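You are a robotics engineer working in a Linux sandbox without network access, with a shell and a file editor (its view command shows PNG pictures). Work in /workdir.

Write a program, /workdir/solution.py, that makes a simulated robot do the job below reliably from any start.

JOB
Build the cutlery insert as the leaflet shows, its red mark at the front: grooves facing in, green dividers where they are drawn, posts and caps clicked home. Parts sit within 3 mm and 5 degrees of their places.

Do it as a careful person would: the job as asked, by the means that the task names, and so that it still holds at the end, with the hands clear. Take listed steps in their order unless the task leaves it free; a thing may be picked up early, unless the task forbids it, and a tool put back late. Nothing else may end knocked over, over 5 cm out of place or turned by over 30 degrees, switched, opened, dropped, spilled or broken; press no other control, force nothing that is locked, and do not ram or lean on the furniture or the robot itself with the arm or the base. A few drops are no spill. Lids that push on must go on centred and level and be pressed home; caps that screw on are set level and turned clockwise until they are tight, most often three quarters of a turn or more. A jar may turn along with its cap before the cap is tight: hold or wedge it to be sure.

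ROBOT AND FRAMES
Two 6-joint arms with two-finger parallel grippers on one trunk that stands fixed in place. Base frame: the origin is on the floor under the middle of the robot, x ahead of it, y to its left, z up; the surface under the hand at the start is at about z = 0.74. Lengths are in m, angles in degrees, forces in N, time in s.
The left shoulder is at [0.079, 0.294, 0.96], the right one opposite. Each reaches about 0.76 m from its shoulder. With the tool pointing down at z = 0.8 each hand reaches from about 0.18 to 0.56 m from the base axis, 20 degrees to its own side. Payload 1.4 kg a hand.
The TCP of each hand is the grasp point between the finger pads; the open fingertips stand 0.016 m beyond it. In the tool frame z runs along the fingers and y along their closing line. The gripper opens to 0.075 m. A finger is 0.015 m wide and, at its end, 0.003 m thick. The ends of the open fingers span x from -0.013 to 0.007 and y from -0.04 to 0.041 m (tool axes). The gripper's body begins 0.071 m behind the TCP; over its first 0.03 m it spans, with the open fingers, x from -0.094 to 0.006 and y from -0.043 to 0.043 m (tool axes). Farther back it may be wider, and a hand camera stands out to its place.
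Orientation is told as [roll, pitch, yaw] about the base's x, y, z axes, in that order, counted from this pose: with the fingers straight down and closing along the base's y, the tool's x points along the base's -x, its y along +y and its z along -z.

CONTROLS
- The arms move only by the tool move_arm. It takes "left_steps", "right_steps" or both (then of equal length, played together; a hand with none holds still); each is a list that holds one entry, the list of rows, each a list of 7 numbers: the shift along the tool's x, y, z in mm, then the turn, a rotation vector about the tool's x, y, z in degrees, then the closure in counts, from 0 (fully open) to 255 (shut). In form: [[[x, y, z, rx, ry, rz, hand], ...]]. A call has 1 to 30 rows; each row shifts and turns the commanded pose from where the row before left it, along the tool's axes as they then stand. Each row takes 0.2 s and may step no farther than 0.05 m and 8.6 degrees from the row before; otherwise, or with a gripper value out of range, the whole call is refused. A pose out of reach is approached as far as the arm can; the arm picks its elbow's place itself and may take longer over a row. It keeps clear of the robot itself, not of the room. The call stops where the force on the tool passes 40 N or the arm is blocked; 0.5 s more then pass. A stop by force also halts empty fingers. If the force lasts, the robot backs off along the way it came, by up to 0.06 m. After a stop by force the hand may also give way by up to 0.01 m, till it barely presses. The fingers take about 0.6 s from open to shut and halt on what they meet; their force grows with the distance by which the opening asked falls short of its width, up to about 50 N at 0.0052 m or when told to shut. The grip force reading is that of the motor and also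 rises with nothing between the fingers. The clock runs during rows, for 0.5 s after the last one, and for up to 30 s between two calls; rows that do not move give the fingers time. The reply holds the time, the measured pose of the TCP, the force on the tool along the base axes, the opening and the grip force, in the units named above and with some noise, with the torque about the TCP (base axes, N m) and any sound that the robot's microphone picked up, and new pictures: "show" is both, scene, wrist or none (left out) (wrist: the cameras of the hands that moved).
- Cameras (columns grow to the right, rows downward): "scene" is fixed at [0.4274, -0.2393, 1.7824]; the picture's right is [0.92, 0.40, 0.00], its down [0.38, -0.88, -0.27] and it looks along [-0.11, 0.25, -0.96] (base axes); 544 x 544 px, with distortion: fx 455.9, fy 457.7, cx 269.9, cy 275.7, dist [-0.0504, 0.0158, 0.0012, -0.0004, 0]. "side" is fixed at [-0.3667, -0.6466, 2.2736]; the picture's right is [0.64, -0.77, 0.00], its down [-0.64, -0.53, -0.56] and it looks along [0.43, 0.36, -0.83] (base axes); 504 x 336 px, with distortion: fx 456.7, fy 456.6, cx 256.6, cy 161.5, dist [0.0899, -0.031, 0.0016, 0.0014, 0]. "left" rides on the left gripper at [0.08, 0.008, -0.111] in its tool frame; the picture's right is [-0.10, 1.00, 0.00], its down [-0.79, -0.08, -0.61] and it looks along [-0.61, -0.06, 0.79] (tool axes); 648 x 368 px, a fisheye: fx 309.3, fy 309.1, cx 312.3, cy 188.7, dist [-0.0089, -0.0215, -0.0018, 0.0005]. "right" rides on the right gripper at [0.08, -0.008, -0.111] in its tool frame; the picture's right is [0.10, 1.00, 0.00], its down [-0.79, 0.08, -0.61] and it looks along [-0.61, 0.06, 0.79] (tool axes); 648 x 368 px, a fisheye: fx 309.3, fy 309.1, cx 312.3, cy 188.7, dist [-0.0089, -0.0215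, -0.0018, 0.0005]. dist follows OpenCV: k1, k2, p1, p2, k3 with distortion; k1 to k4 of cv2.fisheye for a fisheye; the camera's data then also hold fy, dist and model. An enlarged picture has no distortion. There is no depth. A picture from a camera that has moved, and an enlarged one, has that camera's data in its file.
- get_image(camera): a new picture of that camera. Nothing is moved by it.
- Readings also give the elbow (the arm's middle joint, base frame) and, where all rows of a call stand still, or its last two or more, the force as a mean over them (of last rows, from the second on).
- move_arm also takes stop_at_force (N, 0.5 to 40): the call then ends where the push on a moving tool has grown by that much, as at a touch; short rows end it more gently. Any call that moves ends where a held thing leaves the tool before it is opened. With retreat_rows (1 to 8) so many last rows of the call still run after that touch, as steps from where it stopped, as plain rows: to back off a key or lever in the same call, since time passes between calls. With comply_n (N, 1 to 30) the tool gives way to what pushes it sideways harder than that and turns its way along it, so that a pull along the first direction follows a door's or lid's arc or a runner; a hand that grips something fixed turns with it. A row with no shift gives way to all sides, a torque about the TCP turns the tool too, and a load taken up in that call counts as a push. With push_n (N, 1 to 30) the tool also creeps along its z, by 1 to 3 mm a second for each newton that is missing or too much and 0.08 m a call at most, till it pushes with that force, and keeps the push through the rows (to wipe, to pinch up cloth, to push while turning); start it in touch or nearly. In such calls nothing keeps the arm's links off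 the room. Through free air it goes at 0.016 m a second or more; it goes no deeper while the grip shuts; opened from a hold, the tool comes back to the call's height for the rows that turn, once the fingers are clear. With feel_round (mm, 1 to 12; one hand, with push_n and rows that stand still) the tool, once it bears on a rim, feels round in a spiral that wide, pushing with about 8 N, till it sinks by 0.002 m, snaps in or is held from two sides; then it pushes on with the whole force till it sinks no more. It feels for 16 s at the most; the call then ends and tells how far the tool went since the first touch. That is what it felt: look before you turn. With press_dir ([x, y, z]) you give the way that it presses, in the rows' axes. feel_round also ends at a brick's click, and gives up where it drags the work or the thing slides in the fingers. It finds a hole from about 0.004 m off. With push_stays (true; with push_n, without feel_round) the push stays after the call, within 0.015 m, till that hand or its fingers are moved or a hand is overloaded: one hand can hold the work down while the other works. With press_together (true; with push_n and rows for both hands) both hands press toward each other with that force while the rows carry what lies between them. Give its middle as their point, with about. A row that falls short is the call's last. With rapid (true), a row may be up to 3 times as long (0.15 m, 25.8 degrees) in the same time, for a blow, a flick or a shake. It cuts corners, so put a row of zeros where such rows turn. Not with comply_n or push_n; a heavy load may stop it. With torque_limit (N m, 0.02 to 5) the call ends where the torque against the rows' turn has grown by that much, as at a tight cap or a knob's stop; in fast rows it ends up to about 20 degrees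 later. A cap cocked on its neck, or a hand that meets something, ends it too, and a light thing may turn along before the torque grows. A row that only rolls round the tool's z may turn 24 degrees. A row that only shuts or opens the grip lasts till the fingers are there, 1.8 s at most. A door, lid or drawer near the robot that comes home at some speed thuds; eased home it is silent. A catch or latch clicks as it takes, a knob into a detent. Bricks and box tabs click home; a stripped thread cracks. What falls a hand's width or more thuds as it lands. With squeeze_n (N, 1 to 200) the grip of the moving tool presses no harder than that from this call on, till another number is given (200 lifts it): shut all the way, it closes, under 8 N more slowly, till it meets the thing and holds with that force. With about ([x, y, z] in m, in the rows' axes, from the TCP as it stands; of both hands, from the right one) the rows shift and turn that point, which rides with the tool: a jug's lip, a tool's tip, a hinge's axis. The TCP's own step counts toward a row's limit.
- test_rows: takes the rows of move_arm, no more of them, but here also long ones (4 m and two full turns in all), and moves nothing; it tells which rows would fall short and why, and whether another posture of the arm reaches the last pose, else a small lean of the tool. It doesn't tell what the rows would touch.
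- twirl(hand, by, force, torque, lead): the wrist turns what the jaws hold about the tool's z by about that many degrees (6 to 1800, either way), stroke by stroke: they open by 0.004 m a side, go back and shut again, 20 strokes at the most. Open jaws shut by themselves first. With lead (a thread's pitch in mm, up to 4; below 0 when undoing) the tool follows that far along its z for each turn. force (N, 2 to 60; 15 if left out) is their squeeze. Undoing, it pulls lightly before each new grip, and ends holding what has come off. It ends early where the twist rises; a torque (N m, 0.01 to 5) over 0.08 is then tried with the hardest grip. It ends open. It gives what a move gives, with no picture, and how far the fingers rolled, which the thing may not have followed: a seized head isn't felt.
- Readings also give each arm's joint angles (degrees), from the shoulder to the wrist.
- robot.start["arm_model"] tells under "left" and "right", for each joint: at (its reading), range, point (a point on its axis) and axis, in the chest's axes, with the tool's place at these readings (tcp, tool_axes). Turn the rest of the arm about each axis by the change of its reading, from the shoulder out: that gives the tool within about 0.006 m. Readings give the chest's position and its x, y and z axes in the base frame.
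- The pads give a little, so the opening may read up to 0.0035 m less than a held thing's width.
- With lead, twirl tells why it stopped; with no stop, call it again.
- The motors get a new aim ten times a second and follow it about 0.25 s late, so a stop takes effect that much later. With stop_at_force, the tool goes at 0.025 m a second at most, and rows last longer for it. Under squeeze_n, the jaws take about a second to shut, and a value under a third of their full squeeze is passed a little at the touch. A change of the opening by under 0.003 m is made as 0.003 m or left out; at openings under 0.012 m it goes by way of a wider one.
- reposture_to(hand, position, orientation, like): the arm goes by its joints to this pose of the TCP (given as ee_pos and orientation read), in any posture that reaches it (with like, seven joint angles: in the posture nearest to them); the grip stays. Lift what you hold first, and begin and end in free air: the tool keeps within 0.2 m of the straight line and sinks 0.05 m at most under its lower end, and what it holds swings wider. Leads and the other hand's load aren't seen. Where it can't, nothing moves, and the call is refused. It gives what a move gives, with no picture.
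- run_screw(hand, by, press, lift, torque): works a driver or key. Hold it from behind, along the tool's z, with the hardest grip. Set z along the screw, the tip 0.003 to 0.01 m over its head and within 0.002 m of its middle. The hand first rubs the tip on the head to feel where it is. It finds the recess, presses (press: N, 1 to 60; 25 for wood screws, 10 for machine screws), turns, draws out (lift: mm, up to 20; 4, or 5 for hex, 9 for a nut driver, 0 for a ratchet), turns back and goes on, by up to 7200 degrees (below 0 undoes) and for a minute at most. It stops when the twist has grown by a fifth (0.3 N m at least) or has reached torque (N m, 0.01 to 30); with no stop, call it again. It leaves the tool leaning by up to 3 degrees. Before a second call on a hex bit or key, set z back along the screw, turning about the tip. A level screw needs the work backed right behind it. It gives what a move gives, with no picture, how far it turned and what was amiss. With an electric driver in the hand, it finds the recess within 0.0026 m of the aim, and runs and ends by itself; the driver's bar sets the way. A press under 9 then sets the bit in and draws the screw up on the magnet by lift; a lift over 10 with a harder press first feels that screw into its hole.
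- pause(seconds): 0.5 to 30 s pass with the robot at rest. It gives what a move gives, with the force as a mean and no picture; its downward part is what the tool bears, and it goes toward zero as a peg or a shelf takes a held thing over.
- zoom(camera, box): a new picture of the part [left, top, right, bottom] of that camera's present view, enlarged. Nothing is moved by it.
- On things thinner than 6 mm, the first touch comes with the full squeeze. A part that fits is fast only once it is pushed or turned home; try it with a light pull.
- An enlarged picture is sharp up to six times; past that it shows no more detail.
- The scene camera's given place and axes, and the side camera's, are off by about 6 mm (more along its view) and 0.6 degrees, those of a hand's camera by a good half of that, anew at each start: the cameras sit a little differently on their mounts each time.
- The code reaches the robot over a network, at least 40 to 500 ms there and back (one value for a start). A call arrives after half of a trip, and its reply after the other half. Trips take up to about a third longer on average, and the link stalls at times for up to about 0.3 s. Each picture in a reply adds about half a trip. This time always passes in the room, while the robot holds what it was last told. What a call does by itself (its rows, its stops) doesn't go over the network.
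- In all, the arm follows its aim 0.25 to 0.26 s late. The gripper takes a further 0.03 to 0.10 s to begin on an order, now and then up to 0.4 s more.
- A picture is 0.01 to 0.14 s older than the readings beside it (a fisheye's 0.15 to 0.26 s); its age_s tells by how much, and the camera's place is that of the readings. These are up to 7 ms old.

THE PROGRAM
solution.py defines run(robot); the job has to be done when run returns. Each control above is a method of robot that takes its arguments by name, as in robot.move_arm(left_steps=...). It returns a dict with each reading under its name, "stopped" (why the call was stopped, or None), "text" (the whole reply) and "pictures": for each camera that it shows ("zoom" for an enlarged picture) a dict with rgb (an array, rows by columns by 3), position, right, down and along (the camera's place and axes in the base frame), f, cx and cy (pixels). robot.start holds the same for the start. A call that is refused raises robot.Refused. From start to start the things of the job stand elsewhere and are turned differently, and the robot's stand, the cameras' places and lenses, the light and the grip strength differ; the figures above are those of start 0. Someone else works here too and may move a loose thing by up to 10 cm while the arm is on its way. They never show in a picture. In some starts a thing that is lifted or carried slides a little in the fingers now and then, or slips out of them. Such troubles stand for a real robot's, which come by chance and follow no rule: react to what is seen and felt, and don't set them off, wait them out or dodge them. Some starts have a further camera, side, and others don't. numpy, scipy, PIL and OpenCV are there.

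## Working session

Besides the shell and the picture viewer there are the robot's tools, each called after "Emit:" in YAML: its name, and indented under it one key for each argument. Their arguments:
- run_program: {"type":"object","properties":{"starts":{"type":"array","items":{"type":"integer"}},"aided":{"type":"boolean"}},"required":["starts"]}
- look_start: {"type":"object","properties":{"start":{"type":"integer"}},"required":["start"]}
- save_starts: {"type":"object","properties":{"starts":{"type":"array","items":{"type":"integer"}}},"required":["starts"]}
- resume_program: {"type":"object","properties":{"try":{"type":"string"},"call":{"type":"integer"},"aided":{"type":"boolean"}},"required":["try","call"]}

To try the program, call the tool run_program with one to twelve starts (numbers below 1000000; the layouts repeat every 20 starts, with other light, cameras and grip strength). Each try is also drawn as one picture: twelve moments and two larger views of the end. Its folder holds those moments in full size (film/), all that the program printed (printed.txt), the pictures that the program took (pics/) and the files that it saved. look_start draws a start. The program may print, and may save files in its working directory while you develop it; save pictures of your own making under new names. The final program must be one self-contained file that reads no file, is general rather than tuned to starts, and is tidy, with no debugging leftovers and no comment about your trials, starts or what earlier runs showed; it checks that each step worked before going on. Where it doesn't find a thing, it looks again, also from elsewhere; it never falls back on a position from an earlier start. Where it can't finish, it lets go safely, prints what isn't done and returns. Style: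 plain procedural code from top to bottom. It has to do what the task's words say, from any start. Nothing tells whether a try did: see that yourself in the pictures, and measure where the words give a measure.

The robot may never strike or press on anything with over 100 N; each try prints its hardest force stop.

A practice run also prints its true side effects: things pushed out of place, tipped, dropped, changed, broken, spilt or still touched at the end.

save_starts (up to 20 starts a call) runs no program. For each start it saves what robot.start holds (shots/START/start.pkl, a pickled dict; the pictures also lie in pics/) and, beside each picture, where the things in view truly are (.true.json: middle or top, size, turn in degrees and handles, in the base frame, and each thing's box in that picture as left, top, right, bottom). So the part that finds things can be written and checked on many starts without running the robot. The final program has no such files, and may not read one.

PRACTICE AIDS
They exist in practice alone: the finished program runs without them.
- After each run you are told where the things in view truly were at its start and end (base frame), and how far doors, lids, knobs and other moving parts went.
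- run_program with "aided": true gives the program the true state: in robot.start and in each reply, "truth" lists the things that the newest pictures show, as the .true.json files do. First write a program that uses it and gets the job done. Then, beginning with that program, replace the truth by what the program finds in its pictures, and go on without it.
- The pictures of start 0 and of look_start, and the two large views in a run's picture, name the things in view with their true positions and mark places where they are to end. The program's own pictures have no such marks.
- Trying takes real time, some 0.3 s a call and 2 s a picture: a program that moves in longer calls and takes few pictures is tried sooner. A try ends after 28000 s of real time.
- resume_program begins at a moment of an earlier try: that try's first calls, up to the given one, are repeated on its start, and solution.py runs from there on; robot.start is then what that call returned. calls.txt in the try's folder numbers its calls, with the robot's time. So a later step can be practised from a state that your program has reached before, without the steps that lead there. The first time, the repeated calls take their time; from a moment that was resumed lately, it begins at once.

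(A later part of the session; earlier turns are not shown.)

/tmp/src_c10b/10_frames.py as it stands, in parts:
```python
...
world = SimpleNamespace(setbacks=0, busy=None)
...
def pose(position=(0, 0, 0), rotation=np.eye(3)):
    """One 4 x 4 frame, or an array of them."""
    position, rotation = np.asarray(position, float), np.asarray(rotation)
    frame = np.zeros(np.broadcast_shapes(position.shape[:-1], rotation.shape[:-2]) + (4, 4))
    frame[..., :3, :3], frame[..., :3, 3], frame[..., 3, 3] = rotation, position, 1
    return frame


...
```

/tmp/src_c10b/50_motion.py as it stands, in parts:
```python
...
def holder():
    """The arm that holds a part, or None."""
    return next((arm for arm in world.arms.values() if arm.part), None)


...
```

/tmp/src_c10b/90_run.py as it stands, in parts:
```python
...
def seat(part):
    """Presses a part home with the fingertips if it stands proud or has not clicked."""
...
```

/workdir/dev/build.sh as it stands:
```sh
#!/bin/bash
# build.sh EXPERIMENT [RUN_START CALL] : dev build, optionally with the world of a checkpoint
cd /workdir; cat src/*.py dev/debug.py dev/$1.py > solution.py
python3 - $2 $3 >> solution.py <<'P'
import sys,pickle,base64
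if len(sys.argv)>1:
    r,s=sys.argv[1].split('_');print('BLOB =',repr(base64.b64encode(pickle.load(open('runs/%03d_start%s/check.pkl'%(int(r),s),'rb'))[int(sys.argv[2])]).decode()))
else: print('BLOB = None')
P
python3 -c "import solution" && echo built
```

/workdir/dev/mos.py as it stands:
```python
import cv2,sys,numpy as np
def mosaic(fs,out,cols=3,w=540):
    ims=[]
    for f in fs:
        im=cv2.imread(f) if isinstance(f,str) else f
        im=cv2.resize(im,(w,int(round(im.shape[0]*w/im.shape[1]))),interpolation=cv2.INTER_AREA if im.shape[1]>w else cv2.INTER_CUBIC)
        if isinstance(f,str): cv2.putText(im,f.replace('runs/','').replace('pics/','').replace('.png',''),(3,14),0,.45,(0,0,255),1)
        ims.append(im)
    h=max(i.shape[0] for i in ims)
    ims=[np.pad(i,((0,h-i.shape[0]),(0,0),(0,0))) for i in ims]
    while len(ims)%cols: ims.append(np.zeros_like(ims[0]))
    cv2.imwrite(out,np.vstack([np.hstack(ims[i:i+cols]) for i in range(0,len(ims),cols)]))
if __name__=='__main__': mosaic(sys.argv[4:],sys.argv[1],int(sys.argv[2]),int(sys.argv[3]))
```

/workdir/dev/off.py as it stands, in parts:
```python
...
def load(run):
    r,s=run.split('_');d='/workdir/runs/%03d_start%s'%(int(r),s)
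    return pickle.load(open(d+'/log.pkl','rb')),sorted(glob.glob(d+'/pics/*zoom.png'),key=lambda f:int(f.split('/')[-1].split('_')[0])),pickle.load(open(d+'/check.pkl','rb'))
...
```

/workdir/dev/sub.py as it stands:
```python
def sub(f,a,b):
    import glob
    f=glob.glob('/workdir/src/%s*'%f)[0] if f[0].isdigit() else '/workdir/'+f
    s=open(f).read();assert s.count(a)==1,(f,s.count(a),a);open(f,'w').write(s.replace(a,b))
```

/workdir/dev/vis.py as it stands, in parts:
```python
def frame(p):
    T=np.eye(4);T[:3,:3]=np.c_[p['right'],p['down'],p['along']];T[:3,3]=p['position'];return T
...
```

```bash
cd /workdir; python3 dev/st.py 41 40 | grep -v -E "lacking [0-3]$|: shift|2 landings|touch " | cut -c1-150; grep -l Stopped runs/041_*/printed.txt
```

```text
041_start117 calls 806 nudges 188 p26 p32 p31 p37 c26 c20 c20 c37
     n262 long wall left 0.8 w 10.0 to[108.0.]: 3 landings
041_start118 calls 869 nudges 200 p26 p32 p26 p26 c20 c32 c20
041_start119 calls 922 nudges 235 p32 p26 p26 p20 c20 c26 c26 c32
     n168 post left 6.4 w 26.0 to[108.-138.]: the arm was blocked; the command ['heard: snap']
041_start120 calls 862 nudges 226 p26 p32 p26 p26 c20 c32 c26 c26
     n26 ! found cap 3 0.82 [171. -35. 6.] [-0.01 0. 1. ]
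041_start121 calls 969 nudges 250 p20 p26 p32 p26 c20 c20 c20 c20
     n394 long wall left 0.0 w 10.0 to[-108.0.]: the held thing left the tool; th ['heard: thud']
     n405 ! found long wall 3 0.73 [-53. 79. 14.] [-0. -1. 0.]
     n416 ! handover 50 [-30. -12. 25. -90. 0. -0.] [-118. 19. 172. -58. 84. -145.]
041_start122 calls 907 nudges 219 p32 p32 p32 p32 c20 c20 c26 c20
     n134 post left 3.3 w 26.0 to[108.-138.]: the arm was blocked; the command ['heard: snap']
     n804 cap right 0.4 w 28.0 to[108.-138.]: 5 landings
041_start123 calls 880 nudges 198 p26 p26 p26 p26 c20 c26 c32 c26
041_start124 calls 919 nudges 216 p26 p32 p26 p32 c20 c26 c26
     n376 long wall left 12.9 lean 12 w 10.0 to[108.0.]: 3 landings
041_start125 calls 857 nudges 196 p32 p20 p26 p20 c20 c20 c20 c20
     n29 ! trouble the cap is not where it was
     n38 ! found cap 3 0.87 [164. 175. 6.] [ 0.01 -0.01 1. ]
     n145 post left 3.8 w 26.0 to[108.-138.]: the arm was blocked; the command ['heard: snap']
041_start126 calls 900 nudges 219 p32 p20 p26 p26 c20 c20 c20 c32
041_start127 calls 909 nudges 211 p31 p32 p26 p26 c26 c32 c20 c26
     n159 post left 3.3 w 26.0 to[108.-138.]: the arm was blocked; the command []
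041_start129 calls 959 nudges 243 p20 p20 p26 p37 c20 c20 c32 c20
     n653 green divider right 1.3 w 6.0 to[52.-34.5]: the held thing left the tool; th []
     n663 ! found green divider 3 0.61 [ -64. -212. 25.] [-0.01 0. 1. ]
```

```bash
cd /workdir/dev; cat > t31.py <<'E'
import pickle,glob,sys
for d in sorted(glob.glob('/workdir/runs/%03d_start*'%int(sys.argv[1]))):
    L=pickle.load(open(d+'/log.pkl','rb'))
    sn=[e['n'] for e in L if e['k']=='call' and 'snap' in e['text']]
    T=[float(l.split()[1]) for l in open(d+'/calls.txt') if l[0].isdigit()]
    gaps=sorted(((round(b-a),i+1) for i,(a,b) in enumerate(zip(T,T[1:]))),reverse=True)[:3]
    print(d[-3:],len(sn),sum(e['text'].count('snap') for e in L if e['k']=='call'),gaps)
E
python3 t31.py 41; cd ..; python3 dev/show.py 41_118 -k note,call | grep -E "snap|put cap|carry cap|pressed" | tail -22 | cut -c1-140
```

```text
117 8 8 [(14, 16), (7, 770), (7, 685)]
118 8 8 [(13, 259), (8, 866), (8, 844)]
119 8 8 [(8, 274), (8, 79), (7, 891)]
120 8 8 [(14, 16), (13, 26), (8, 18)]
121 8 8 [(36, 405), (12, 298), (8, 100)]
122 8 8 [(10, 233), (7, 857), (7, 427)]
123 8 8 [(12, 299), (10, 278), (8, 73)]
124 8 8 [(10, 285), (7, 916), (7, 895)]
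125 8 8 [(20, 38), (11, 240), (7, 821)]
126 8 8 [(14, 309), (12, 287), (8, 101)]
127 8 8 [(11, 276), (8, 289), (8, 114)]
129 8 8 [(37, 663), (10, 262), (7, 936)]
n223 move_arm None ['heard: snap']
n223 pressed 26 3 True [-2.2, 2.8, -0.8] [-0.   0.1  0.4 -0.5 -0.1  0.1]
n254 pressed 20 1 False [0.7, 0.0, -1.1] [-0.1  0.3 -0.  -0.2  0.   0. ]
n255 move_arm None ['heard: snap']
n255 pressed 26 1 True [1.2, 0.0, -2.2] [-0.   0.4  0.3 -0.8 -0.   0. ]
n729 carry cap right 0.4 lean 0 w 28.0 grip [-4.88 -2.82 19.96] [ 30. -25.  -0.] to [ 108. -138.]
n756 move_arm None ['heard: snap']
n756 pressed 20 3 True [-5.9, -1.0, 0.6] [-0.1  0.3 -0.1 -0.  -0.2 -0.2]
n760 put cap [ 0.45  0.11 -0.54 -0.02  0.16 -0.  ]
n760 carry cap left 0.2 lean 0 w 28.0 grip [-3.59  0.96 19.77] [-15. -15.   0.] to [108. 138.]
n794 pressed 20 2 False [-0.3, 1.0, 2.6] [-0.   0.3 -0.6  0.4  0.  -0. ]
n795 pressed 26 3 False [-2.5, 0.3, 1.3] [-0.1  0.3 -0.5  0.3  0.1 -0.1]
n796 move_arm None ['heard: snap']
n796 pressed 32 3 True [-5.9, 1.2, 1.7] [-0.1  0.5 -0.6  0.4  0.2 -0.1]
n800 put cap [-0.21 -0.43 -0.19  0.06  0.38  0.  ]
n800 carry cap right 0.0 lean 0 w 28.0 grip [-2.68 -0.72 19.47] [ 15. -10.   0.] to [-108. -138.]
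n826 move_arm None ['heard: snap']
n826 pressed 20 1 True [-3.9, -0.9, -0.4] [-0.2  0.   0.2 -0.4 -0.2 -0.1]
n830 put cap [ 0.18 -0.08 -0.01  0.05 -0.22 -0.  ]
n830 carry cap left 0.0 lean 0 w 28.0 grip [ 2.68 -0.72 19.47] [165. -10.   0.] to [-108.  138.]
n860 move_arm None ['heard: snap']
n866 put cap [ 0.07 -0.1   0.05  0.49 -0.19 -0.  ]
```

```bash
cd /workdir/dev; python3 - <<'E'
from sub import sub
sub('90',"""    if any(part.done and norm(part.pose[:3, 3] - place.frame[:3, 3]) < 0.01 for part in world.parts): return True  # dev
""","""    if any(part.done and norm(part.pose[:3, 3] - place.frame[:3, 3]) < 0.01 for part in world.parts):
        return True
""")
sub('90',"""        if part.home.final and not holder():
            seat(part)
            return True
""","""        if (part.home.final or part.clicked and part.home.entry) and not holder():
            seat(part)
            return False
""")
E
cat x10.py; grep -n "clicked" ../src/*.py | cut -c1-170; cd ..; dev/build.sh x4
```

```text
# the real run, with drops put in
_put = put
DROPPED = {}
def put(part, carry):
    rnd = world.rnd; k = part.kind[-4:] if 'wall' in part.kind else part.kind
    n = DROPPED[k] = DROPPED.get(k, 0) + 1
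    if n == world.when[k]:
        arm = carry.arm
        goal = raised(carry.mouth, 0.02) @ inv(arm.held)
        way = (goal - true_tool(arm))[:3, 3] * (1, 1, 0); share = rnd.choice([0, .05, .12, .25, .6])
        up = rnd.uniform(0.0, .03) if share == 0 else rnd.uniform(.03, .05)
        with suppress(Trouble):
            follow(arm, joint_path(arm, [arm.q, drawn_in(arm, arm.q, up)]))
            if share: follow(arm, joint_path(arm, [arm.q, arm.q + share * (drawn_in(arm, joints_for(arm, goal), .02) - arm.q)]))
        note('! DROP', part.kind, share, (part.pose[:3, 3] / MM).round())
        set_fingers(arm, carry.width + 3); set_fingers(arm, 0)
        raise Trouble('dropped')
    _put(part, carry)
_run = run
def run(robot):
    try:
        if BLOB:
            restore(robot, BLOB); world.when = dict.fromkeys(world.when, 0); build(world.greens); let_go()
        else:
            world.rnd = rnd = np.random.default_rng(int(robot.start['left_ee_pos'][0] * 1e4) + int(robot.start['right_ee_pos'][1] * 1e4) + 9000)
            world.when = {k: rnd.integers(1, n + 1) for k, n in (('post', 4), ('wall', 4), ('pale divider', 3), ('green divider', 5), ('cap', 6))}
            _run(Spy(robot))
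    except Trouble as t:
        note('TROUBLE', t); print(t)
    finally:
        dump()
_survey = survey
def survey():
    world.greens = _survey(); return world.greens
../src/20_shapes.py:172:                           fallen=False, clicked=False, done=False)
../src/30_arm.py:161:        world.busy.clicked = True
../src/65_hunt.py:230:        part.home, part.fallen, part.clicked = place_for(part.pose), True, False
../src/80_handle.py:160:        note('pressed', force, rows, part.clicked, world.reply[arm.hand + '_contact_force'], (arm.q - start).round(1))
../src/80_handle.py:161:        if part.clicked:
../src/80_handle.py:203:        part.clicked = False
../src/80_handle.py:209:        elif place.final and not part.clicked:
../src/90_run.py:4:    """Presses a part home with the fingertips if it stands proud or has not clicked."""
../src/90_run.py:8:        if proud < 1.8 * MM and (part.clicked or not clicking) or proud < 0.8 * MM and not forces:
../src/90_run.py:29:        if (part.home.final or part.clicked and part.home.entry) and not holder():
built
```

```bash
cd /workdir/dev; python3 - <<'E'
from sub import sub
sub('90',"""        if (part.home.final or part.clicked and part.home.entry) and not holder():
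""","""        if (part.home.final or kind == 'post' and part.clicked) and not holder():
""")
E
cd ..; dev/build.sh x4
```

```text
built
```

Emit:
run_program:
  starts: [128,130,131,134,136,139,148,150,151,154,156,159]

```text
start 128: the program ran to its end; ended at 1457 s after 1118 calls; force stops 0; side effects: none; picture: runs/042_start128/film.png
truly, at the start (base frame, m): long dark wall middle [0.57, 0.412, 0.777], turned 0.0 degrees; short dark wall middle [0.54, 0.33, 0.777], turned 0.0 degrees; long dark wall middle [0.57, 0.371, 0.777], turned 0.0 degrees; short dark wall middle [0.54, 0.289, 0.777], turned 0.0 degrees; pale long divider middle [0.54, -0.23, 0.777], turned 0.0 degrees; pale long divider middle [0.54, -0.271, 0.777], turned 0.0 degrees; pale long divider middle [0.54, -0.312, 0.777], turned 0.0 degrees; green cross divider middle [0.43, -0.162, 0.777], turned -90.0 degrees; green cross divider middle [0.475, -0.162, 0.777], turned -90.0 degrees; green cross divider middle [0.52, -0.162, 0.777], turned -90.0 degrees; green cross divider middle [0.565, -0.162, 0.777], turned -90.0 degrees; green cross divider middle [0.61, -0.162, 0.777], turned -90.0 degrees; slotted corner post middle [0.435, 0.242, 0.786], turned -90.0 degrees; black post cap middle [0.71, 0.155, 0.758], turned -90.0 degrees; slotted corner post middle [0.497, 0.242, 0.786], turned -90.0 degrees; black post cap middle [0.698, 0.101, 0.758], turned 140.0 degrees
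truly, at the end (base frame, m): long dark wall middle [0.431, 0.05, 0.787], turned -90.0 degrees; short dark wall middle [0.539, 0.188, 0.787], turned -180.0 degrees; long dark wall middle [0.648, 0.05, 0.787], turned 90.0 degrees; short dark wall middle [0.539, -0.088, 0.787], turned 0.0 degrees; pale long divider middle [0.539, 0.119, 0.787], turned 0.0 degrees; pale long divider middle [0.539, 0.051, 0.787], turned 0.0 degrees; pale long divider middle [0.539, -0.018, 0.787], turned 0.0 degrees; green cross divider middle [0.591, 0.153, 0.787], turned -90.0 degrees; green cross divider middle [0.487, 0.154, 0.787], turned -90.0 degrees; green cross divider middle [0.591, 0.016, 0.787], turned -90.0 degrees; green cross divider middle [0.539, 0.085, 0.787], turned -90.0 degrees; green cross divider middle [0.487, -0.053, 0.787], turned -90.0 degrees; slotted corner post middle [0.647, -0.088, 0.786], turned -180.0 degrees; black post cap middle [0.431, 0.188, 0.819], turned -92.0 degrees; slotted corner post middle [0.431, -0.088, 0.786], turned -90.0 degrees; black post cap middle [0.431, -0.088, 0.819], turned -176.0 degrees

start 130: the program ran to its end; ended at 1578 s after 1188 calls; force stops 0; side effects: none; picture: runs/042_start130/film.png
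truly, at the start (base frame, m): long dark wall middle [0.57, 0.412, 0.777], turned 0.0 degrees; short dark wall middle [0.54, 0.33, 0.777], turned 0.0 degrees; long dark wall middle [0.57, 0.371, 0.777], turned 0.0 degrees; short dark wall middle [0.54, 0.289, 0.777], turned 0.0 degrees; pale long divider middle [0.54, -0.23, 0.777], turned 0.0 degrees; pale long divider middle [0.54, -0.271, 0.777], turned 0.0 degrees; pale long divider middle [0.54, -0.312, 0.777], turned 0.0 degrees; green cross divider middle [0.43, -0.162, 0.777], turned -90.0 degrees; green cross divider middle [0.475, -0.162, 0.777], turned -90.0 degrees; green cross divider middle [0.52, -0.162, 0.777], turned -90.0 degrees; green cross divider middle [0.565, -0.162, 0.777], turned -90.0 degrees; green cross divider middle [0.61, -0.162, 0.777], turned -90.0 degrees; slotted corner post middle [0.435, 0.242, 0.786], turned -90.0 degrees; black post cap middle [0.71, 0.155, 0.758], turned -90.0 degrees; slotted corner post middle [0.497, 0.242, 0.786], turned -90.0 degrees; black post cap middle [0.71, 0.085, 0.758], turned -90.0 degrees
truly, at the end (base frame, m): long dark wall middle [0.431, 0.05, 0.787], turned -90.0 degrees; short dark wall middle [0.54, 0.188, 0.787], turned 180.0 degrees; long dark wall middle [0.648, 0.05, 0.787], turned 90.0 degrees; short dark wall middle [0.539, -0.088, 0.787], turned 0.0 degrees; pale long divider middle [0.54, 0.119, 0.787], turned 0.0 degrees; pale long divider middle [0.538, 0.05, 0.787], turned 0.0 degrees; pale long divider middle [0.539, -0.019, 0.787], turned 0.0 degrees; green cross divider middle [0.591, 0.153, 0.787], turned -90.0 degrees; green cross divider middle [0.488, 0.153, 0.787], turned -90.0 degrees; green cross divider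 middle [0.591, 0.016, 0.787], turned -90.0 degrees; green cross divider middle [0.539, 0.084, 0.787], turned -91.0 degrees; green cross divider middle [0.487, -0.053, 0.787], turned -90.0 degrees; slotted corner post middle [0.647, -0.088, 0.786], turned -91.0 degrees; black post cap middle [0.647, 0.188, 0.819], turned -91.0 degrees; slotted corner post middle [0.431, -0.088, 0.786], turned -90.0 degrees; black post cap middle [0.431, 0.188, 0.819], turned -93.0 degrees

start 131: the program ran to its end; ended at 1330 s after 1131 calls; force stops 0; side effects: none; picture: runs/042_start131/film.png
truly, at the start (base frame, m): long dark wall middle [0.57, 0.362, 0.777], turned 0.0 degrees; short dark wall middle [0.54, 0.28, 0.777], turned 0.0 degrees; long dark wall middle [0.57, 0.321, 0.777], turned 0.0 degrees; short dark wall middle [0.54, 0.239, 0.777], turned 0.0 degrees; pale long divider middle [0.54, -0.28, 0.777], turned 0.0 degrees; pale long divider middle [0.54, -0.321, 0.777], turned 0.0 degrees; pale long divider middle [0.54, -0.362, 0.777], turned 0.0 degrees; green cross divider middle [0.43, -0.212, 0.777], turned -90.0 degrees; green cross divider middle [0.475, -0.212, 0.777], turned -90.0 degrees; green cross divider middle [0.52, -0.212, 0.777], turned -90.0 degrees; green cross divider middle [0.565, -0.212, 0.777], turned -90.0 degrees; green cross divider middle [0.61, -0.212, 0.777], turned -90.0 degrees; slotted corner post middle [0.435, 0.192, 0.786], turned -90.0 degrees; black post cap middle [0.7, 0.103, 0.758], turned -15.0 degrees; slotted corner post middle [0.497, 0.192, 0.786], turned -90.0 degrees; black post cap middle [0.71, 0.035, 0.758], turned -90.0 degrees
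truly, at the end (base frame, m): long dark wall middle [0.432, 0.0, 0.787], turned -90.0 degrees; short dark wall middle [0.539, 0.138, 0.787], turned -180.0 degrees; long dark wall middle [0.648, 0.0, 0.787], turned 90.0 degrees; short dark wall middle [0.54, -0.138, 0.787], turned 0.0 degrees; pale long divider middle [0.539, 0.069, 0.787], turned 0.0 degrees; pale long divider middle [0.539, 0.0, 0.787], turned 0.0 degrees; pale long divider middle [0.54, -0.069, 0.787], turned 0.0 degrees; green cross divider middle [0.591, 0.104, 0.787], turned -90.0 degrees; green cross divider middle [0.488, -0.103, 0.787], turned -90.0 degrees; green cross divider middle [0.592, -0.035, 0.787], turned -90.0 degrees; green cross divider middle [0.539, 0.035, 0.787], turned -90.0 degrees; green cross divider middle [0.487, 0.104, 0.787], turned -91.0 degrees; slotted corner post middle [0.648, -0.138, 0.786], turned -179.0 degrees; black post cap middle [0.648, 0.138, 0.819], turned -14.0 degrees; slotted corner post middle [0.432, -0.138, 0.786], turned -90.0 degrees; black post cap middle [0.432, 0.138, 0.819], turned -93.0 degrees

start 134: the program ran to its end; ended at 1318 s after 974 calls; force stops 0; side effects: none; picture: runs/042_start134/film.png
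truly, at the start (base frame, m): long dark wall middle [0.52, 0.412, 0.777], turned 0.0 degrees; short dark wall middle [0.49, 0.33, 0.777], turned 0.0 degrees; long dark wall middle [0.52, 0.371, 0.777], turned 0.0 degrees; short dark wall middle [0.49, 0.289, 0.777], turned 0.0 degrees; pale long divider middle [0.49, -0.23, 0.777], turned 0.0 degrees; pale long divider middle [0.49, -0.271, 0.777], turned 0.0 degrees; pale long divider middle [0.49, -0.312, 0.777], turned 0.0 degrees; green cross divider middle [0.38, -0.162, 0.777], turned -90.0 degrees; green cross divider middle [0.425, -0.162, 0.777], turned -90.0 degrees; green cross divider middle [0.47, -0.162, 0.777], turned -90.0 degrees; green cross divider middle [0.515, -0.162, 0.777], turned -90.0 degrees; green cross divider middle [0.56, -0.162, 0.777], turned -90.0 degrees; slotted corner post middle [0.385, 0.242, 0.786], turned -90.0 degrees; black post cap middle [0.665, 0.215, 0.758], turned -75.0 degrees; slotted corner post middle [0.447, 0.242, 0.786], turned -90.0 degrees; black post cap middle [0.66, 0.085, 0.758], turned -90.0 degrees
truly, at the end (base frame, m): long dark wall middle [0.381, 0.051, 0.787], turned -90.0 degrees; short dark wall middle [0.489, 0.188, 0.787], turned 180.0 degrees; long dark wall middle [0.597, 0.05, 0.787], turned 90.0 degrees; short dark wall middle [0.49, -0.088, 0.787], turned 0.0 degrees; pale long divider middle [0.489, 0.119, 0.787], turned 0.0 degrees; pale long divider middle [0.489, 0.051, 0.787], turned 0.0 degrees; pale long divider middle [0.489, -0.018, 0.787], turned 0.0 degrees; green cross divider middle [0.541, 0.154, 0.787], turned -90.0 degrees; green cross divider middle [0.437, 0.154, 0.787], turned -90.0 degrees; green cross divider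 middle [0.541, 0.016, 0.787], turned -90.0 degrees; green cross divider middle [0.489, 0.085, 0.787], turned -90.0 degrees; green cross divider middle [0.438, -0.053, 0.787], turned -90.0 degrees; slotted corner post middle [0.597, -0.088, 0.786], turned -90.0 degrees; black post cap middle [0.597, 0.188, 0.819], turned 16.0 degrees; slotted corner post middle [0.381, -0.088, 0.786], turned -90.0 degrees; black post cap middle [0.381, 0.188, 0.819], turned -93.0 degrees

start 136: the program ran to its end; ended at 1690 s after 1000 calls; force stops 0; side effects: none; picture: runs/042_start136/film.png
truly, at the start (base frame, m): long dark wall middle [0.57, 0.362, 0.777], turned 0.0 degrees; short dark wall middle [0.54, 0.28, 0.777], turned 0.0 degrees; long dark wall middle [0.57, 0.321, 0.777], turned 0.0 degrees; short dark wall middle [0.54, 0.239, 0.777], turned 0.0 degrees; pale long divider middle [0.54, -0.28, 0.777], turned 0.0 degrees; pale long divider middle [0.54, -0.321, 0.777], turned 0.0 degrees; pale long divider middle [0.54, -0.362, 0.777], turned 0.0 degrees; green cross divider middle [0.43, -0.212, 0.777], turned -90.0 degrees; green cross divider middle [0.475, -0.212, 0.777], turned -90.0 degrees; green cross divider middle [0.52, -0.212, 0.777], turned -90.0 degrees; green cross divider middle [0.565, -0.212, 0.777], turned -90.0 degrees; green cross divider middle [0.61, -0.212, 0.777], turned -90.0 degrees; slotted corner post middle [0.435, 0.192, 0.786], turned -90.0 degrees; black post cap middle [0.71, 0.105, 0.758], turned -90.0 degrees; slotted corner post middle [0.497, 0.192, 0.786], turned -90.0 degrees; black post cap middle [0.694, 0.054, 0.758], turned 51.0 degrees
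truly, at the end (base frame, m): long dark wall middle [0.432, 0.0, 0.787], turned -90.0 degrees; short dark wall middle [0.54, -0.138, 0.787], turned 0.0 degrees; long dark wall middle [0.648, 0.001, 0.787], turned 90.0 degrees; short dark wall middle [0.539, 0.138, 0.787], turned -180.0 degrees; pale long divider middle [0.539, 0.069, 0.787], turned 0.0 degrees; pale long divider middle [0.539, 0.0, 0.787], turned 0.0 degrees; pale long divider middle [0.54, -0.068, 0.787], turned 0.0 degrees; green cross divider middle [0.591, 0.104, 0.787], turned -90.0 degrees; green cross divider middle [0.488, -0.105, 0.787], turned -90.0 degrees; green cross divider middle [0.591, -0.034, 0.787], turned -90.0 degrees; green cross divider middle [0.539, 0.035, 0.787], turned -90.0 degrees; green cross divider middle [0.487, 0.103, 0.787], turned -90.0 degrees; slotted corner post middle [0.648, -0.138, 0.786], turned -180.0 degrees; black post cap middle [0.431, 0.138, 0.819], turned -89.0 degrees; slotted corner post middle [0.432, -0.138, 0.786], turned -93.0 degrees; black post cap middle [0.647, 0.138, 0.819], turned 51.0 degrees

start 139: the program ran to its end; ended at 1399 s after 949 calls; force stops 0; side effects: none; picture: runs/042_start139/film.png
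truly, at the start (base frame, m): long dark wall middle [0.52, 0.412, 0.777], turned 0.0 degrees; short dark wall middle [0.49, 0.33, 0.777], turned 0.0 degrees; long dark wall middle [0.52, 0.371, 0.777], turned 0.0 degrees; short dark wall middle [0.49, 0.289, 0.777], turned 0.0 degrees; pale long divider middle [0.49, -0.23, 0.777], turned 0.0 degrees; pale long divider middle [0.49, -0.271, 0.777], turned 0.0 degrees; pale long divider middle [0.49, -0.312, 0.777], turned 0.0 degrees; green cross divider middle [0.38, -0.162, 0.777], turned -90.0 degrees; green cross divider middle [0.425, -0.162, 0.777], turned -90.0 degrees; green cross divider middle [0.47, -0.162, 0.777], turned -90.0 degrees; green cross divider middle [0.515, -0.162, 0.777], turned -90.0 degrees; green cross divider middle [0.56, -0.162, 0.777], turned -90.0 degrees; slotted corner post middle [0.385, 0.242, 0.786], turned -90.0 degrees; black post cap middle [0.651, 0.141, 0.758], turned -36.0 degrees; slotted corner post middle [0.447, 0.242, 0.786], turned -90.0 degrees; black post cap middle [0.66, 0.085, 0.758], turned -90.0 degrees
truly, at the end (base frame, m): long dark wall middle [0.381, 0.05, 0.787], turned -90.0 degrees; short dark wall middle [0.489, 0.188, 0.787], turned -180.0 degrees; long dark wall middle [0.598, 0.05, 0.787], turned 90.0 degrees; short dark wall middle [0.49, -0.088, 0.787], turned 0.0 degrees; pale long divider middle [0.489, 0.119, 0.787], turned 0.0 degrees; pale long divider middle [0.489, 0.05, 0.787], turned 0.0 degrees; pale long divider middle [0.49, -0.019, 0.787], turned 0.0 degrees; green cross divider middle [0.541, 0.153, 0.787], turned -90.0 degrees; green cross divider middle [0.437, 0.154, 0.787], turned -90.0 degrees; green cross divider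 middle [0.541, 0.016, 0.787], turned -90.0 degrees; green cross divider middle [0.489, 0.084, 0.787], turned -90.0 degrees; green cross divider middle [0.437, -0.053, 0.787], turned -90.0 degrees; slotted corner post middle [0.598, -0.088, 0.786], turned -92.0 degrees; black post cap middle [0.598, 0.188, 0.819], turned -35.0 degrees; slotted corner post middle [0.382, -0.088, 0.786], turned -90.0 degrees; black post cap middle [0.382, 0.188, 0.819], turned -90.0 degrees

start 148: the program ran to its end; ended at 1401 s after 1128 calls; force stops 0; side effects: none; picture: runs/042_start148/film.png
truly, at the start (base frame, m): long dark wall middle [0.57, 0.412, 0.777], turned 0.0 degrees; short dark wall middle [0.54, 0.33, 0.777], turned 0.0 degrees; long dark wall middle [0.57, 0.371, 0.777], turned 0.0 degrees; short dark wall middle [0.54, 0.289, 0.777], turned 0.0 degrees; pale long divider middle [0.54, -0.23, 0.777], turned 0.0 degrees; pale long divider middle [0.54, -0.271, 0.777], turned 0.0 degrees; pale long divider middle [0.54, -0.312, 0.777], turned 0.0 degrees; green cross divider middle [0.43, -0.162, 0.777], turned -90.0 degrees; green cross divider middle [0.475, -0.162, 0.777], turned -90.0 degrees; green cross divider middle [0.52, -0.162, 0.777], turned -90.0 degrees; green cross divider middle [0.565, -0.162, 0.777], turned -90.0 degrees; green cross divider middle [0.61, -0.162, 0.777], turned -90.0 degrees; slotted corner post middle [0.435, 0.242, 0.786], turned -90.0 degrees; black post cap middle [0.71, 0.155, 0.758], turned -90.0 degrees; slotted corner post middle [0.497, 0.242, 0.786], turned -90.0 degrees; black post cap middle [0.698, 0.101, 0.758], turned 140.0 degrees
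truly, at the end (base frame, m): long dark wall middle [0.431, 0.05, 0.787], turned -90.0 degrees; short dark wall middle [0.539, 0.189, 0.787], turned -180.0 degrees; long dark wall middle [0.648, 0.051, 0.787], turned 90.0 degrees; short dark wall middle [0.539, -0.087, 0.787], turned 0.0 degrees; pale long divider middle [0.539, 0.12, 0.787], turned 0.0 degrees; pale long divider middle [0.54, 0.051, 0.787], turned 0.0 degrees; pale long divider middle [0.538, -0.018, 0.787], turned 0.0 degrees; green cross divider middle [0.591, 0.154, 0.787], turned -90.0 degrees; green cross divider middle [0.487, 0.153, 0.787], turned -90.0 degrees; green cross divider middle [0.591, 0.017, 0.787], turned -91.0 degrees; green cross divider middle [0.539, 0.085, 0.787], turned -89.0 degrees; green cross divider middle [0.487, -0.053, 0.787], turned -90.0 degrees; slotted corner post middle [0.647, -0.087, 0.786], turned -180.0 degrees; black post cap middle [0.431, 0.189, 0.819], turned 38.0 degrees; slotted corner post middle [0.431, -0.087, 0.786], turned -90.0 degrees; black post cap middle [0.647, 0.189, 0.819], turned 140.0 degrees

start 150: the program ran to its end; ended at 1346 s after 1069 calls; force stops 0; side effects: none; picture: runs/042_start150/film.png
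truly, at the start (base frame, m): long dark wall middle [0.57, 0.412, 0.777], turned 0.0 degrees; short dark wall middle [0.54, 0.33, 0.777], turned 0.0 degrees; long dark wall middle [0.57, 0.371, 0.777], turned 0.0 degrees; short dark wall middle [0.54, 0.289, 0.777], turned 0.0 degrees; pale long divider middle [0.54, -0.23, 0.777], turned 0.0 degrees; pale long divider middle [0.54, -0.271, 0.777], turned 0.0 degrees; pale long divider middle [0.54, -0.312, 0.777], turned 0.0 degrees; green cross divider middle [0.43, -0.162, 0.777], turned -90.0 degrees; green cross divider middle [0.475, -0.162, 0.777], turned -90.0 degrees; green cross divider middle [0.52, -0.162, 0.777], turned -90.0 degrees; green cross divider middle [0.565, -0.162, 0.777], turned -90.0 degrees; green cross divider middle [0.61, -0.162, 0.777], turned -90.0 degrees; slotted corner post middle [0.435, 0.242, 0.786], turned -90.0 degrees; black post cap middle [0.71, 0.155, 0.758], turned -90.0 degrees; slotted corner post middle [0.497, 0.242, 0.786], turned -90.0 degrees; black post cap middle [0.71, 0.085, 0.758], turned -90.0 degrees
truly, at the end (base frame, m): long dark wall middle [0.431, 0.05, 0.787], turned -90.0 degrees; short dark wall middle [0.539, 0.188, 0.787], turned 180.0 degrees; long dark wall middle [0.647, 0.05, 0.787], turned 90.0 degrees; short dark wall middle [0.539, -0.088, 0.787], turned 0.0 degrees; pale long divider middle [0.538, 0.119, 0.787], turned 0.0 degrees; pale long divider middle [0.538, 0.051, 0.787], turned 0.0 degrees; pale long divider middle [0.538, -0.018, 0.787], turned 0.0 degrees; green cross divider middle [0.591, 0.154, 0.787], turned -90.0 degrees; green cross divider middle [0.486, 0.154, 0.787], turned -90.0 degrees; green cross divider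 middle [0.59, 0.015, 0.787], turned -90.0 degrees; green cross divider middle [0.538, 0.085, 0.787], turned -90.0 degrees; green cross divider middle [0.486, -0.054, 0.787], turned -90.0 degrees; slotted corner post middle [0.647, -0.088, 0.786], turned -89.0 degrees; black post cap middle [0.431, 0.188, 0.819], turned -91.0 degrees; slotted corner post middle [0.431, -0.088, 0.786], turned -90.0 degrees; black post cap middle [0.431, -0.088, 0.819], turned -91.0 degrees

start 151: the program ran to its end; ended at 1686 s after 1126 calls; force stops 0; side effects: none; picture: runs/042_start151/film.png
truly, at the start (base frame, m): long dark wall middle [0.57, 0.362, 0.777], turned 0.0 degrees; short dark wall middle [0.54, 0.28, 0.777], turned 0.0 degrees; long dark wall middle [0.57, 0.321, 0.777], turned 0.0 degrees; short dark wall middle [0.54, 0.239, 0.777], turned 0.0 degrees; pale long divider middle [0.54, -0.28, 0.777], turned 0.0 degrees; pale long divider middle [0.54, -0.321, 0.777], turned 0.0 degrees; pale long divider middle [0.54, -0.362, 0.777], turned 0.0 degrees; green cross divider middle [0.43, -0.212, 0.777], turned -90.0 degrees; green cross divider middle [0.475, -0.212, 0.777], turned -90.0 degrees; green cross divider middle [0.52, -0.212, 0.777], turned -90.0 degrees; green cross divider middle [0.565, -0.212, 0.777], turned -90.0 degrees; green cross divider middle [0.61, -0.212, 0.777], turned -90.0 degrees; slotted corner post middle [0.435, 0.192, 0.786], turned -90.0 degrees; black post cap middle [0.7, 0.103, 0.758], turned -15.0 degrees; slotted corner post middle [0.497, 0.192, 0.786], turned -90.0 degrees; black post cap middle [0.71, 0.035, 0.758], turned -90.0 degrees
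truly, at the end (base frame, m): long dark wall middle [0.431, 0.0, 0.787], turned -90.0 degrees; short dark wall middle [0.539, 0.139, 0.787], turned 180.0 degrees; long dark wall middle [0.647, 0.0, 0.787], turned 90.0 degrees; short dark wall middle [0.539, -0.138, 0.787], turned 0.0 degrees; pale long divider middle [0.539, 0.069, 0.787], turned 0.0 degrees; pale long divider middle [0.538, 0.0, 0.787], turned 0.0 degrees; pale long divider middle [0.539, -0.069, 0.787], turned 0.0 degrees; green cross divider middle [0.591, 0.104, 0.787], turned -90.0 degrees; green cross divider middle [0.487, -0.103, 0.787], turned -90.0 degrees; green cross divider middle [0.591, -0.034, 0.787], turned -90.0 degrees; green cross divider middle [0.538, 0.035, 0.787], turned -90.0 degrees; green cross divider middle [0.487, 0.105, 0.787], turned -91.0 degrees; slotted corner post middle [0.647, -0.138, 0.786], turned -179.0 degrees; black post cap middle [0.431, 0.138, 0.819], turned 81.0 degrees; slotted corner post middle [0.431, -0.138, 0.786], turned -90.0 degrees; black post cap middle [0.647, 0.138, 0.819], turned 13.0 degrees

start 154: the program ran to its end; ended at 1288 s after 1024 calls; force stops 0; side effects: none; picture: runs/042_start154/film.png
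truly, at the start (base frame, m): long dark wall middle [0.52, 0.412, 0.777], turned 0.0 degrees; short dark wall middle [0.49, 0.33, 0.777], turned 0.0 degrees; long dark wall middle [0.52, 0.371, 0.777], turned 0.0 degrees; short dark wall middle [0.49, 0.289, 0.777], turned 0.0 degrees; pale long divider middle [0.49, -0.23, 0.777], turned 0.0 degrees; pale long divider middle [0.49, -0.271, 0.777], turned 0.0 degrees; pale long divider middle [0.49, -0.312, 0.777], turned 0.0 degrees; green cross divider middle [0.38, -0.162, 0.777], turned -90.0 degrees; green cross divider middle [0.425, -0.162, 0.777], turned -90.0 degrees; green cross divider middle [0.47, -0.162, 0.777], turned -90.0 degrees; green cross divider middle [0.515, -0.162, 0.777], turned -90.0 degrees; green cross divider middle [0.56, -0.162, 0.777], turned -90.0 degrees; slotted corner post middle [0.385, 0.242, 0.786], turned -90.0 degrees; black post cap middle [0.665, 0.215, 0.758], turned -75.0 degrees; slotted corner post middle [0.447, 0.242, 0.786], turned -90.0 degrees; black post cap middle [0.66, 0.085, 0.758], turned -90.0 degrees
truly, at the end (base frame, m): long dark wall middle [0.381, 0.051, 0.787], turned -90.0 degrees; short dark wall middle [0.489, 0.188, 0.787], turned 180.0 degrees; long dark wall middle [0.598, 0.051, 0.787], turned 90.0 degrees; short dark wall middle [0.489, -0.087, 0.787], turned 0.0 degrees; pale long divider middle [0.489, 0.12, 0.787], turned 0.0 degrees; pale long divider middle [0.488, 0.051, 0.787], turned 0.0 degrees; pale long divider middle [0.489, -0.018, 0.787], turned 0.0 degrees; green cross divider middle [0.541, 0.154, 0.787], turned -90.0 degrees; green cross divider middle [0.437, 0.154, 0.787], turned -90.0 degrees; green cross divider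 middle [0.541, 0.017, 0.787], turned -90.0 degrees; green cross divider middle [0.488, 0.085, 0.787], turned -90.0 degrees; green cross divider middle [0.437, -0.053, 0.787], turned -90.0 degrees; slotted corner post middle [0.598, -0.088, 0.786], turned -92.0 degrees; black post cap middle [0.381, 0.188, 0.819], turned -76.0 degrees; slotted corner post middle [0.382, -0.088, 0.786], turned -89.0 degrees; black post cap middle [0.597, 0.188, 0.819], turned -91.0 degrees

start 156: the program ran to its end; ended at 1354 s after 1024 calls; force stops 0; side effects: none; picture: runs/042_start156/film.png
truly, at the start (base frame, m): long dark wall middle [0.57, 0.362, 0.777], turned 0.0 degrees; short dark wall middle [0.54, 0.28, 0.777], turned 0.0 degrees; long dark wall middle [0.57, 0.321, 0.777], turned 0.0 degrees; short dark wall middle [0.54, 0.239, 0.777], turned 0.0 degrees; pale long divider middle [0.54, -0.28, 0.777], turned 0.0 degrees; pale long divider middle [0.54, -0.321, 0.777], turned 0.0 degrees; pale long divider middle [0.54, -0.362, 0.777], turned 0.0 degrees; green cross divider middle [0.43, -0.212, 0.777], turned -90.0 degrees; green cross divider middle [0.475, -0.212, 0.777], turned -90.0 degrees; green cross divider middle [0.52, -0.212, 0.777], turned -90.0 degrees; green cross divider middle [0.565, -0.212, 0.777], turned -90.0 degrees; green cross divider middle [0.61, -0.212, 0.777], turned -90.0 degrees; slotted corner post middle [0.435, 0.192, 0.786], turned -90.0 degrees; black post cap middle [0.71, 0.105, 0.758], turned -90.0 degrees; slotted corner post middle [0.497, 0.192, 0.786], turned -90.0 degrees; black post cap middle [0.694, 0.054, 0.758], turned 51.0 degrees
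truly, at the end (base frame, m): long dark wall middle [0.432, 0.0, 0.787], turned -90.0 degrees; short dark wall middle [0.54, -0.138, 0.787], turned 0.0 degrees; long dark wall middle [0.648, 0.001, 0.787], turned 90.0 degrees; short dark wall middle [0.539, 0.138, 0.787], turned -180.0 degrees; pale long divider middle [0.539, 0.069, 0.787], turned 0.0 degrees; pale long divider middle [0.539, 0.001, 0.787], turned 0.0 degrees; pale long divider middle [0.54, -0.068, 0.787], turned 0.0 degrees; green cross divider middle [0.591, 0.104, 0.787], turned -90.0 degrees; green cross divider middle [0.487, -0.103, 0.787], turned -90.0 degrees; green cross divider middle [0.592, -0.034, 0.787], turned -90.0 degrees; green cross divider middle [0.539, 0.035, 0.787], turned -90.0 degrees; green cross divider middle [0.487, 0.103, 0.787], turned -90.0 degrees; slotted corner post middle [0.648, -0.138, 0.786], turned 180.0 degrees; black post cap middle [0.432, 0.138, 0.819], turned -93.0 degrees; slotted corner post middle [0.432, -0.138, 0.786], turned -90.0 degrees; black post cap middle [0.648, 0.138, 0.819], turned 48.0 degrees

start 159: the program ran to its end; ended at 1227 s after 968 calls; force stops 0; side effects: none; picture: runs/042_start159/film.png
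truly, at the start (base frame, m): long dark wall middle [0.52, 0.412, 0.777], turned 0.0 degrees; short dark wall middle [0.49, 0.33, 0.777], turned 0.0 degrees; long dark wall middle [0.52, 0.371, 0.777], turned 0.0 degrees; short dark wall middle [0.49, 0.289, 0.777], turned 0.0 degrees; pale long divider middle [0.49, -0.23, 0.777], turned 0.0 degrees; pale long divider middle [0.49, -0.271, 0.777], turned 0.0 degrees; pale long divider middle [0.49, -0.312, 0.777], turned 0.0 degrees; green cross divider middle [0.38, -0.162, 0.777], turned -90.0 degrees; green cross divider middle [0.425, -0.162, 0.777], turned -90.0 degrees; green cross divider middle [0.47, -0.162, 0.777], turned -90.0 degrees; green cross divider middle [0.515, -0.162, 0.777], turned -90.0 degrees; green cross divider middle [0.56, -0.162, 0.777], turned -90.0 degrees; slotted corner post middle [0.385, 0.242, 0.786], turned -90.0 degrees; black post cap middle [0.651, 0.141, 0.758], turned -36.0 degrees; slotted corner post middle [0.447, 0.242, 0.786], turned -90.0 degrees; black post cap middle [0.66, 0.085, 0.758], turned -90.0 degrees
truly, at the end (base frame, m): long dark wall middle [0.382, 0.05, 0.787], turned -90.0 degrees; short dark wall middle [0.49, 0.188, 0.787], turned -180.0 degrees; long dark wall middle [0.599, 0.05, 0.787], turned 90.0 degrees; short dark wall middle [0.491, -0.088, 0.787], turned 0.0 degrees; pale long divider middle [0.49, 0.119, 0.787], turned 0.0 degrees; pale long divider middle [0.491, 0.05, 0.787], turned 0.0 degrees; pale long divider middle [0.491, -0.019, 0.787], turned 0.0 degrees; green cross divider middle [0.542, 0.154, 0.787], turned -89.0 degrees; green cross divider middle [0.438, 0.153, 0.787], turned -90.0 degrees; green cross divider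 middle [0.543, 0.016, 0.787], turned -90.0 degrees; green cross divider middle [0.491, 0.085, 0.787], turned -89.0 degrees; green cross divider middle [0.438, -0.053, 0.787], turned -90.0 degrees; slotted corner post middle [0.599, -0.088, 0.786], turned -91.0 degrees; black post cap middle [0.598, 0.188, 0.819], turned 68.0 degrees; slotted corner post middle [0.383, -0.088, 0.786], turned -89.0 degrees; black post cap middle [0.382, 0.188, 0.819], turned -91.0 degrees
```

```bash
cd /workdir; python3 dev/t31.py 42; python3 dev/st.py 42 40 | grep -v -E "lacking [0-3]$|: shift|2 landings|touch " | cut -c1-170 | head -90
```

```text
128 8 8 [(10, 77), (8, 333), (8, 323)]
130 8 8 [(8, 363), (8, 144), (7, 1186)]
131 8 8 [(10, 364), (10, 51), (9, 141)]
134 8 8 [(20, 834), (10, 313), (8, 324)]
136 8 8 [(10, 134), (9, 49), (8, 540)]
139 8 8 [(10, 283), (8, 317), (8, 293)]
148 8 8 [(22, 38), (21, 60), (9, 110)]
150 8 8 [(8, 66), (7, 1031), (7, 965)]
151 8 8 [(22, 37), (21, 61), (9, 403)]
154 8 8 [(10, 310), (8, 77), (7, 985)]
156 8 8 [(21, 37), (10, 149), (10, 61)]
159 8 8 [(10, 321), (8, 73), (7, 935)]
042_start128 calls 1118 nudges 285 p32 p20 p20 p26 c26 c32 c20 c26
     n109 travel right lacking 4
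     n221 post right 2.6 w 26.0 to[108.-138.]: the arm was blocked; the command ['heard: snap']
     n1010 cap right 2.0 w 28.0 to[108.-138.]: 3 landings
     n1045 cap left 1.4 w 28.0 to[108.138.]: the arm was blocked; the command ['heard: snap']
042_start130 calls 1188 nudges 322 p32 p32 p20 p31 c20 c20 c26 c20
     n213 post right 2.1 w 26.0 to[108.-138.]: the arm was blocked; the command ['heard: snap']
     n246 post left 1.0 w 26.0 to[108.138.]: the arm was blocked; the command ['heard: snap']
     n559 long wall left 0.1 w 10.0 to[-108.0.]: 7 landings
042_start131 calls 1131 nudges 309 p20 p32 p32 p26 c20 c20 c20 c20
     n273 post left 1.7 w 26.0 to[108.138.]: the arm was blocked; the command ['heard: snap']
     n305 post left 1.4 w 26.0 to[-108.-138.]: the arm was blocked; the command ['heard: snap']
     n850 green divider right 13.3 lean 24 w 6.0 to[52.103.5]: 6 landings
042_start134 calls 974 nudges 238 p31 p20 p20 p32 c20 c20 c26 c20
     n211 post right 1.0 w 26.0 to[108.-138.]: the arm was blocked; the command ['heard: snap']
     n825 ! trouble the cap is not where it was
     n834 ! found cap 3 0.82 [-207. 53. -7.] [-0. -0.01 1. ]
042_start136 calls 1000 nudges 222 p32 p20 p37 p32 c20 c26 c20 c32
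     n233 post right 1.4 w 26.0 to[108.-138.]: the arm was blocked; the command ['heard: snap']
042_start139 calls 949 nudges 237 p32 p26 p26 p32 c20 c20 c20 c26
     n162 post left 6.8 w 26.0 to[108.-138.]: the arm was blocked; the command ['heard: snap']
042_start148 calls 1128 nudges 281 p26 p26 p26 p26 c26 c20 c26 c20
     n29 ! trouble the cap is not where it was
     n38 ! found cap 3 0.81 [160. 159. 6.] [-0. 0. 1.]
     n60 ! found cap 3 0.81 [148. 125. 6.] [ 0. -0. 1.]
042_start150 calls 1069 nudges 242 p26 p26 p20 p31 c20 c20 c20 c26
     n130 [209] weak kit 0.32
042_start151 calls 1126 nudges 306 p26 p32 p26 p32 c20 c20 c32 c20
     n29 ! trouble the cap is not where it was
     n37 ! found cap 3 0.8 [171. 131. 6.] [-0. -0.01 1. ]
     n61 ! found cap 3 0.81 [151. 109. 6.] [0.01 0.02 1. ]
     n314 post left 1.7 w 26.0 to[108.138.]: the arm was blocked; the command ['heard: snap']
     n861 green divider right 13.3 lean 24 w 6.0 to[52.103.5]: 3 landings
042_start154 calls 1024 nudges 269 p31 p32 p20 p26 c20 c26 c20 c32
     n194 post right 1.0 w 26.0 to[108.-138.]: the arm was blocked; the command []
     n402 long wall left 14.7 lean 20 w 10.0 to[108.0.]: 3 landings
042_start156 calls 1024 nudges 230 p32 p20 p20 p20 c20 c26 c32 c20
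     n29 ! trouble the cap is not where it was
     n37 ! found cap 3 0.86 [ 149. -218. 6.] [-0.01 -0. 1. ]
     n262 post right 1.4 w 26.0 to[108.-138.]: the arm was blocked; the command ['heard: snap']
042_start159 calls 968 nudges 261 p26 p20 p20 p37 c26 c32 c26 c32
```

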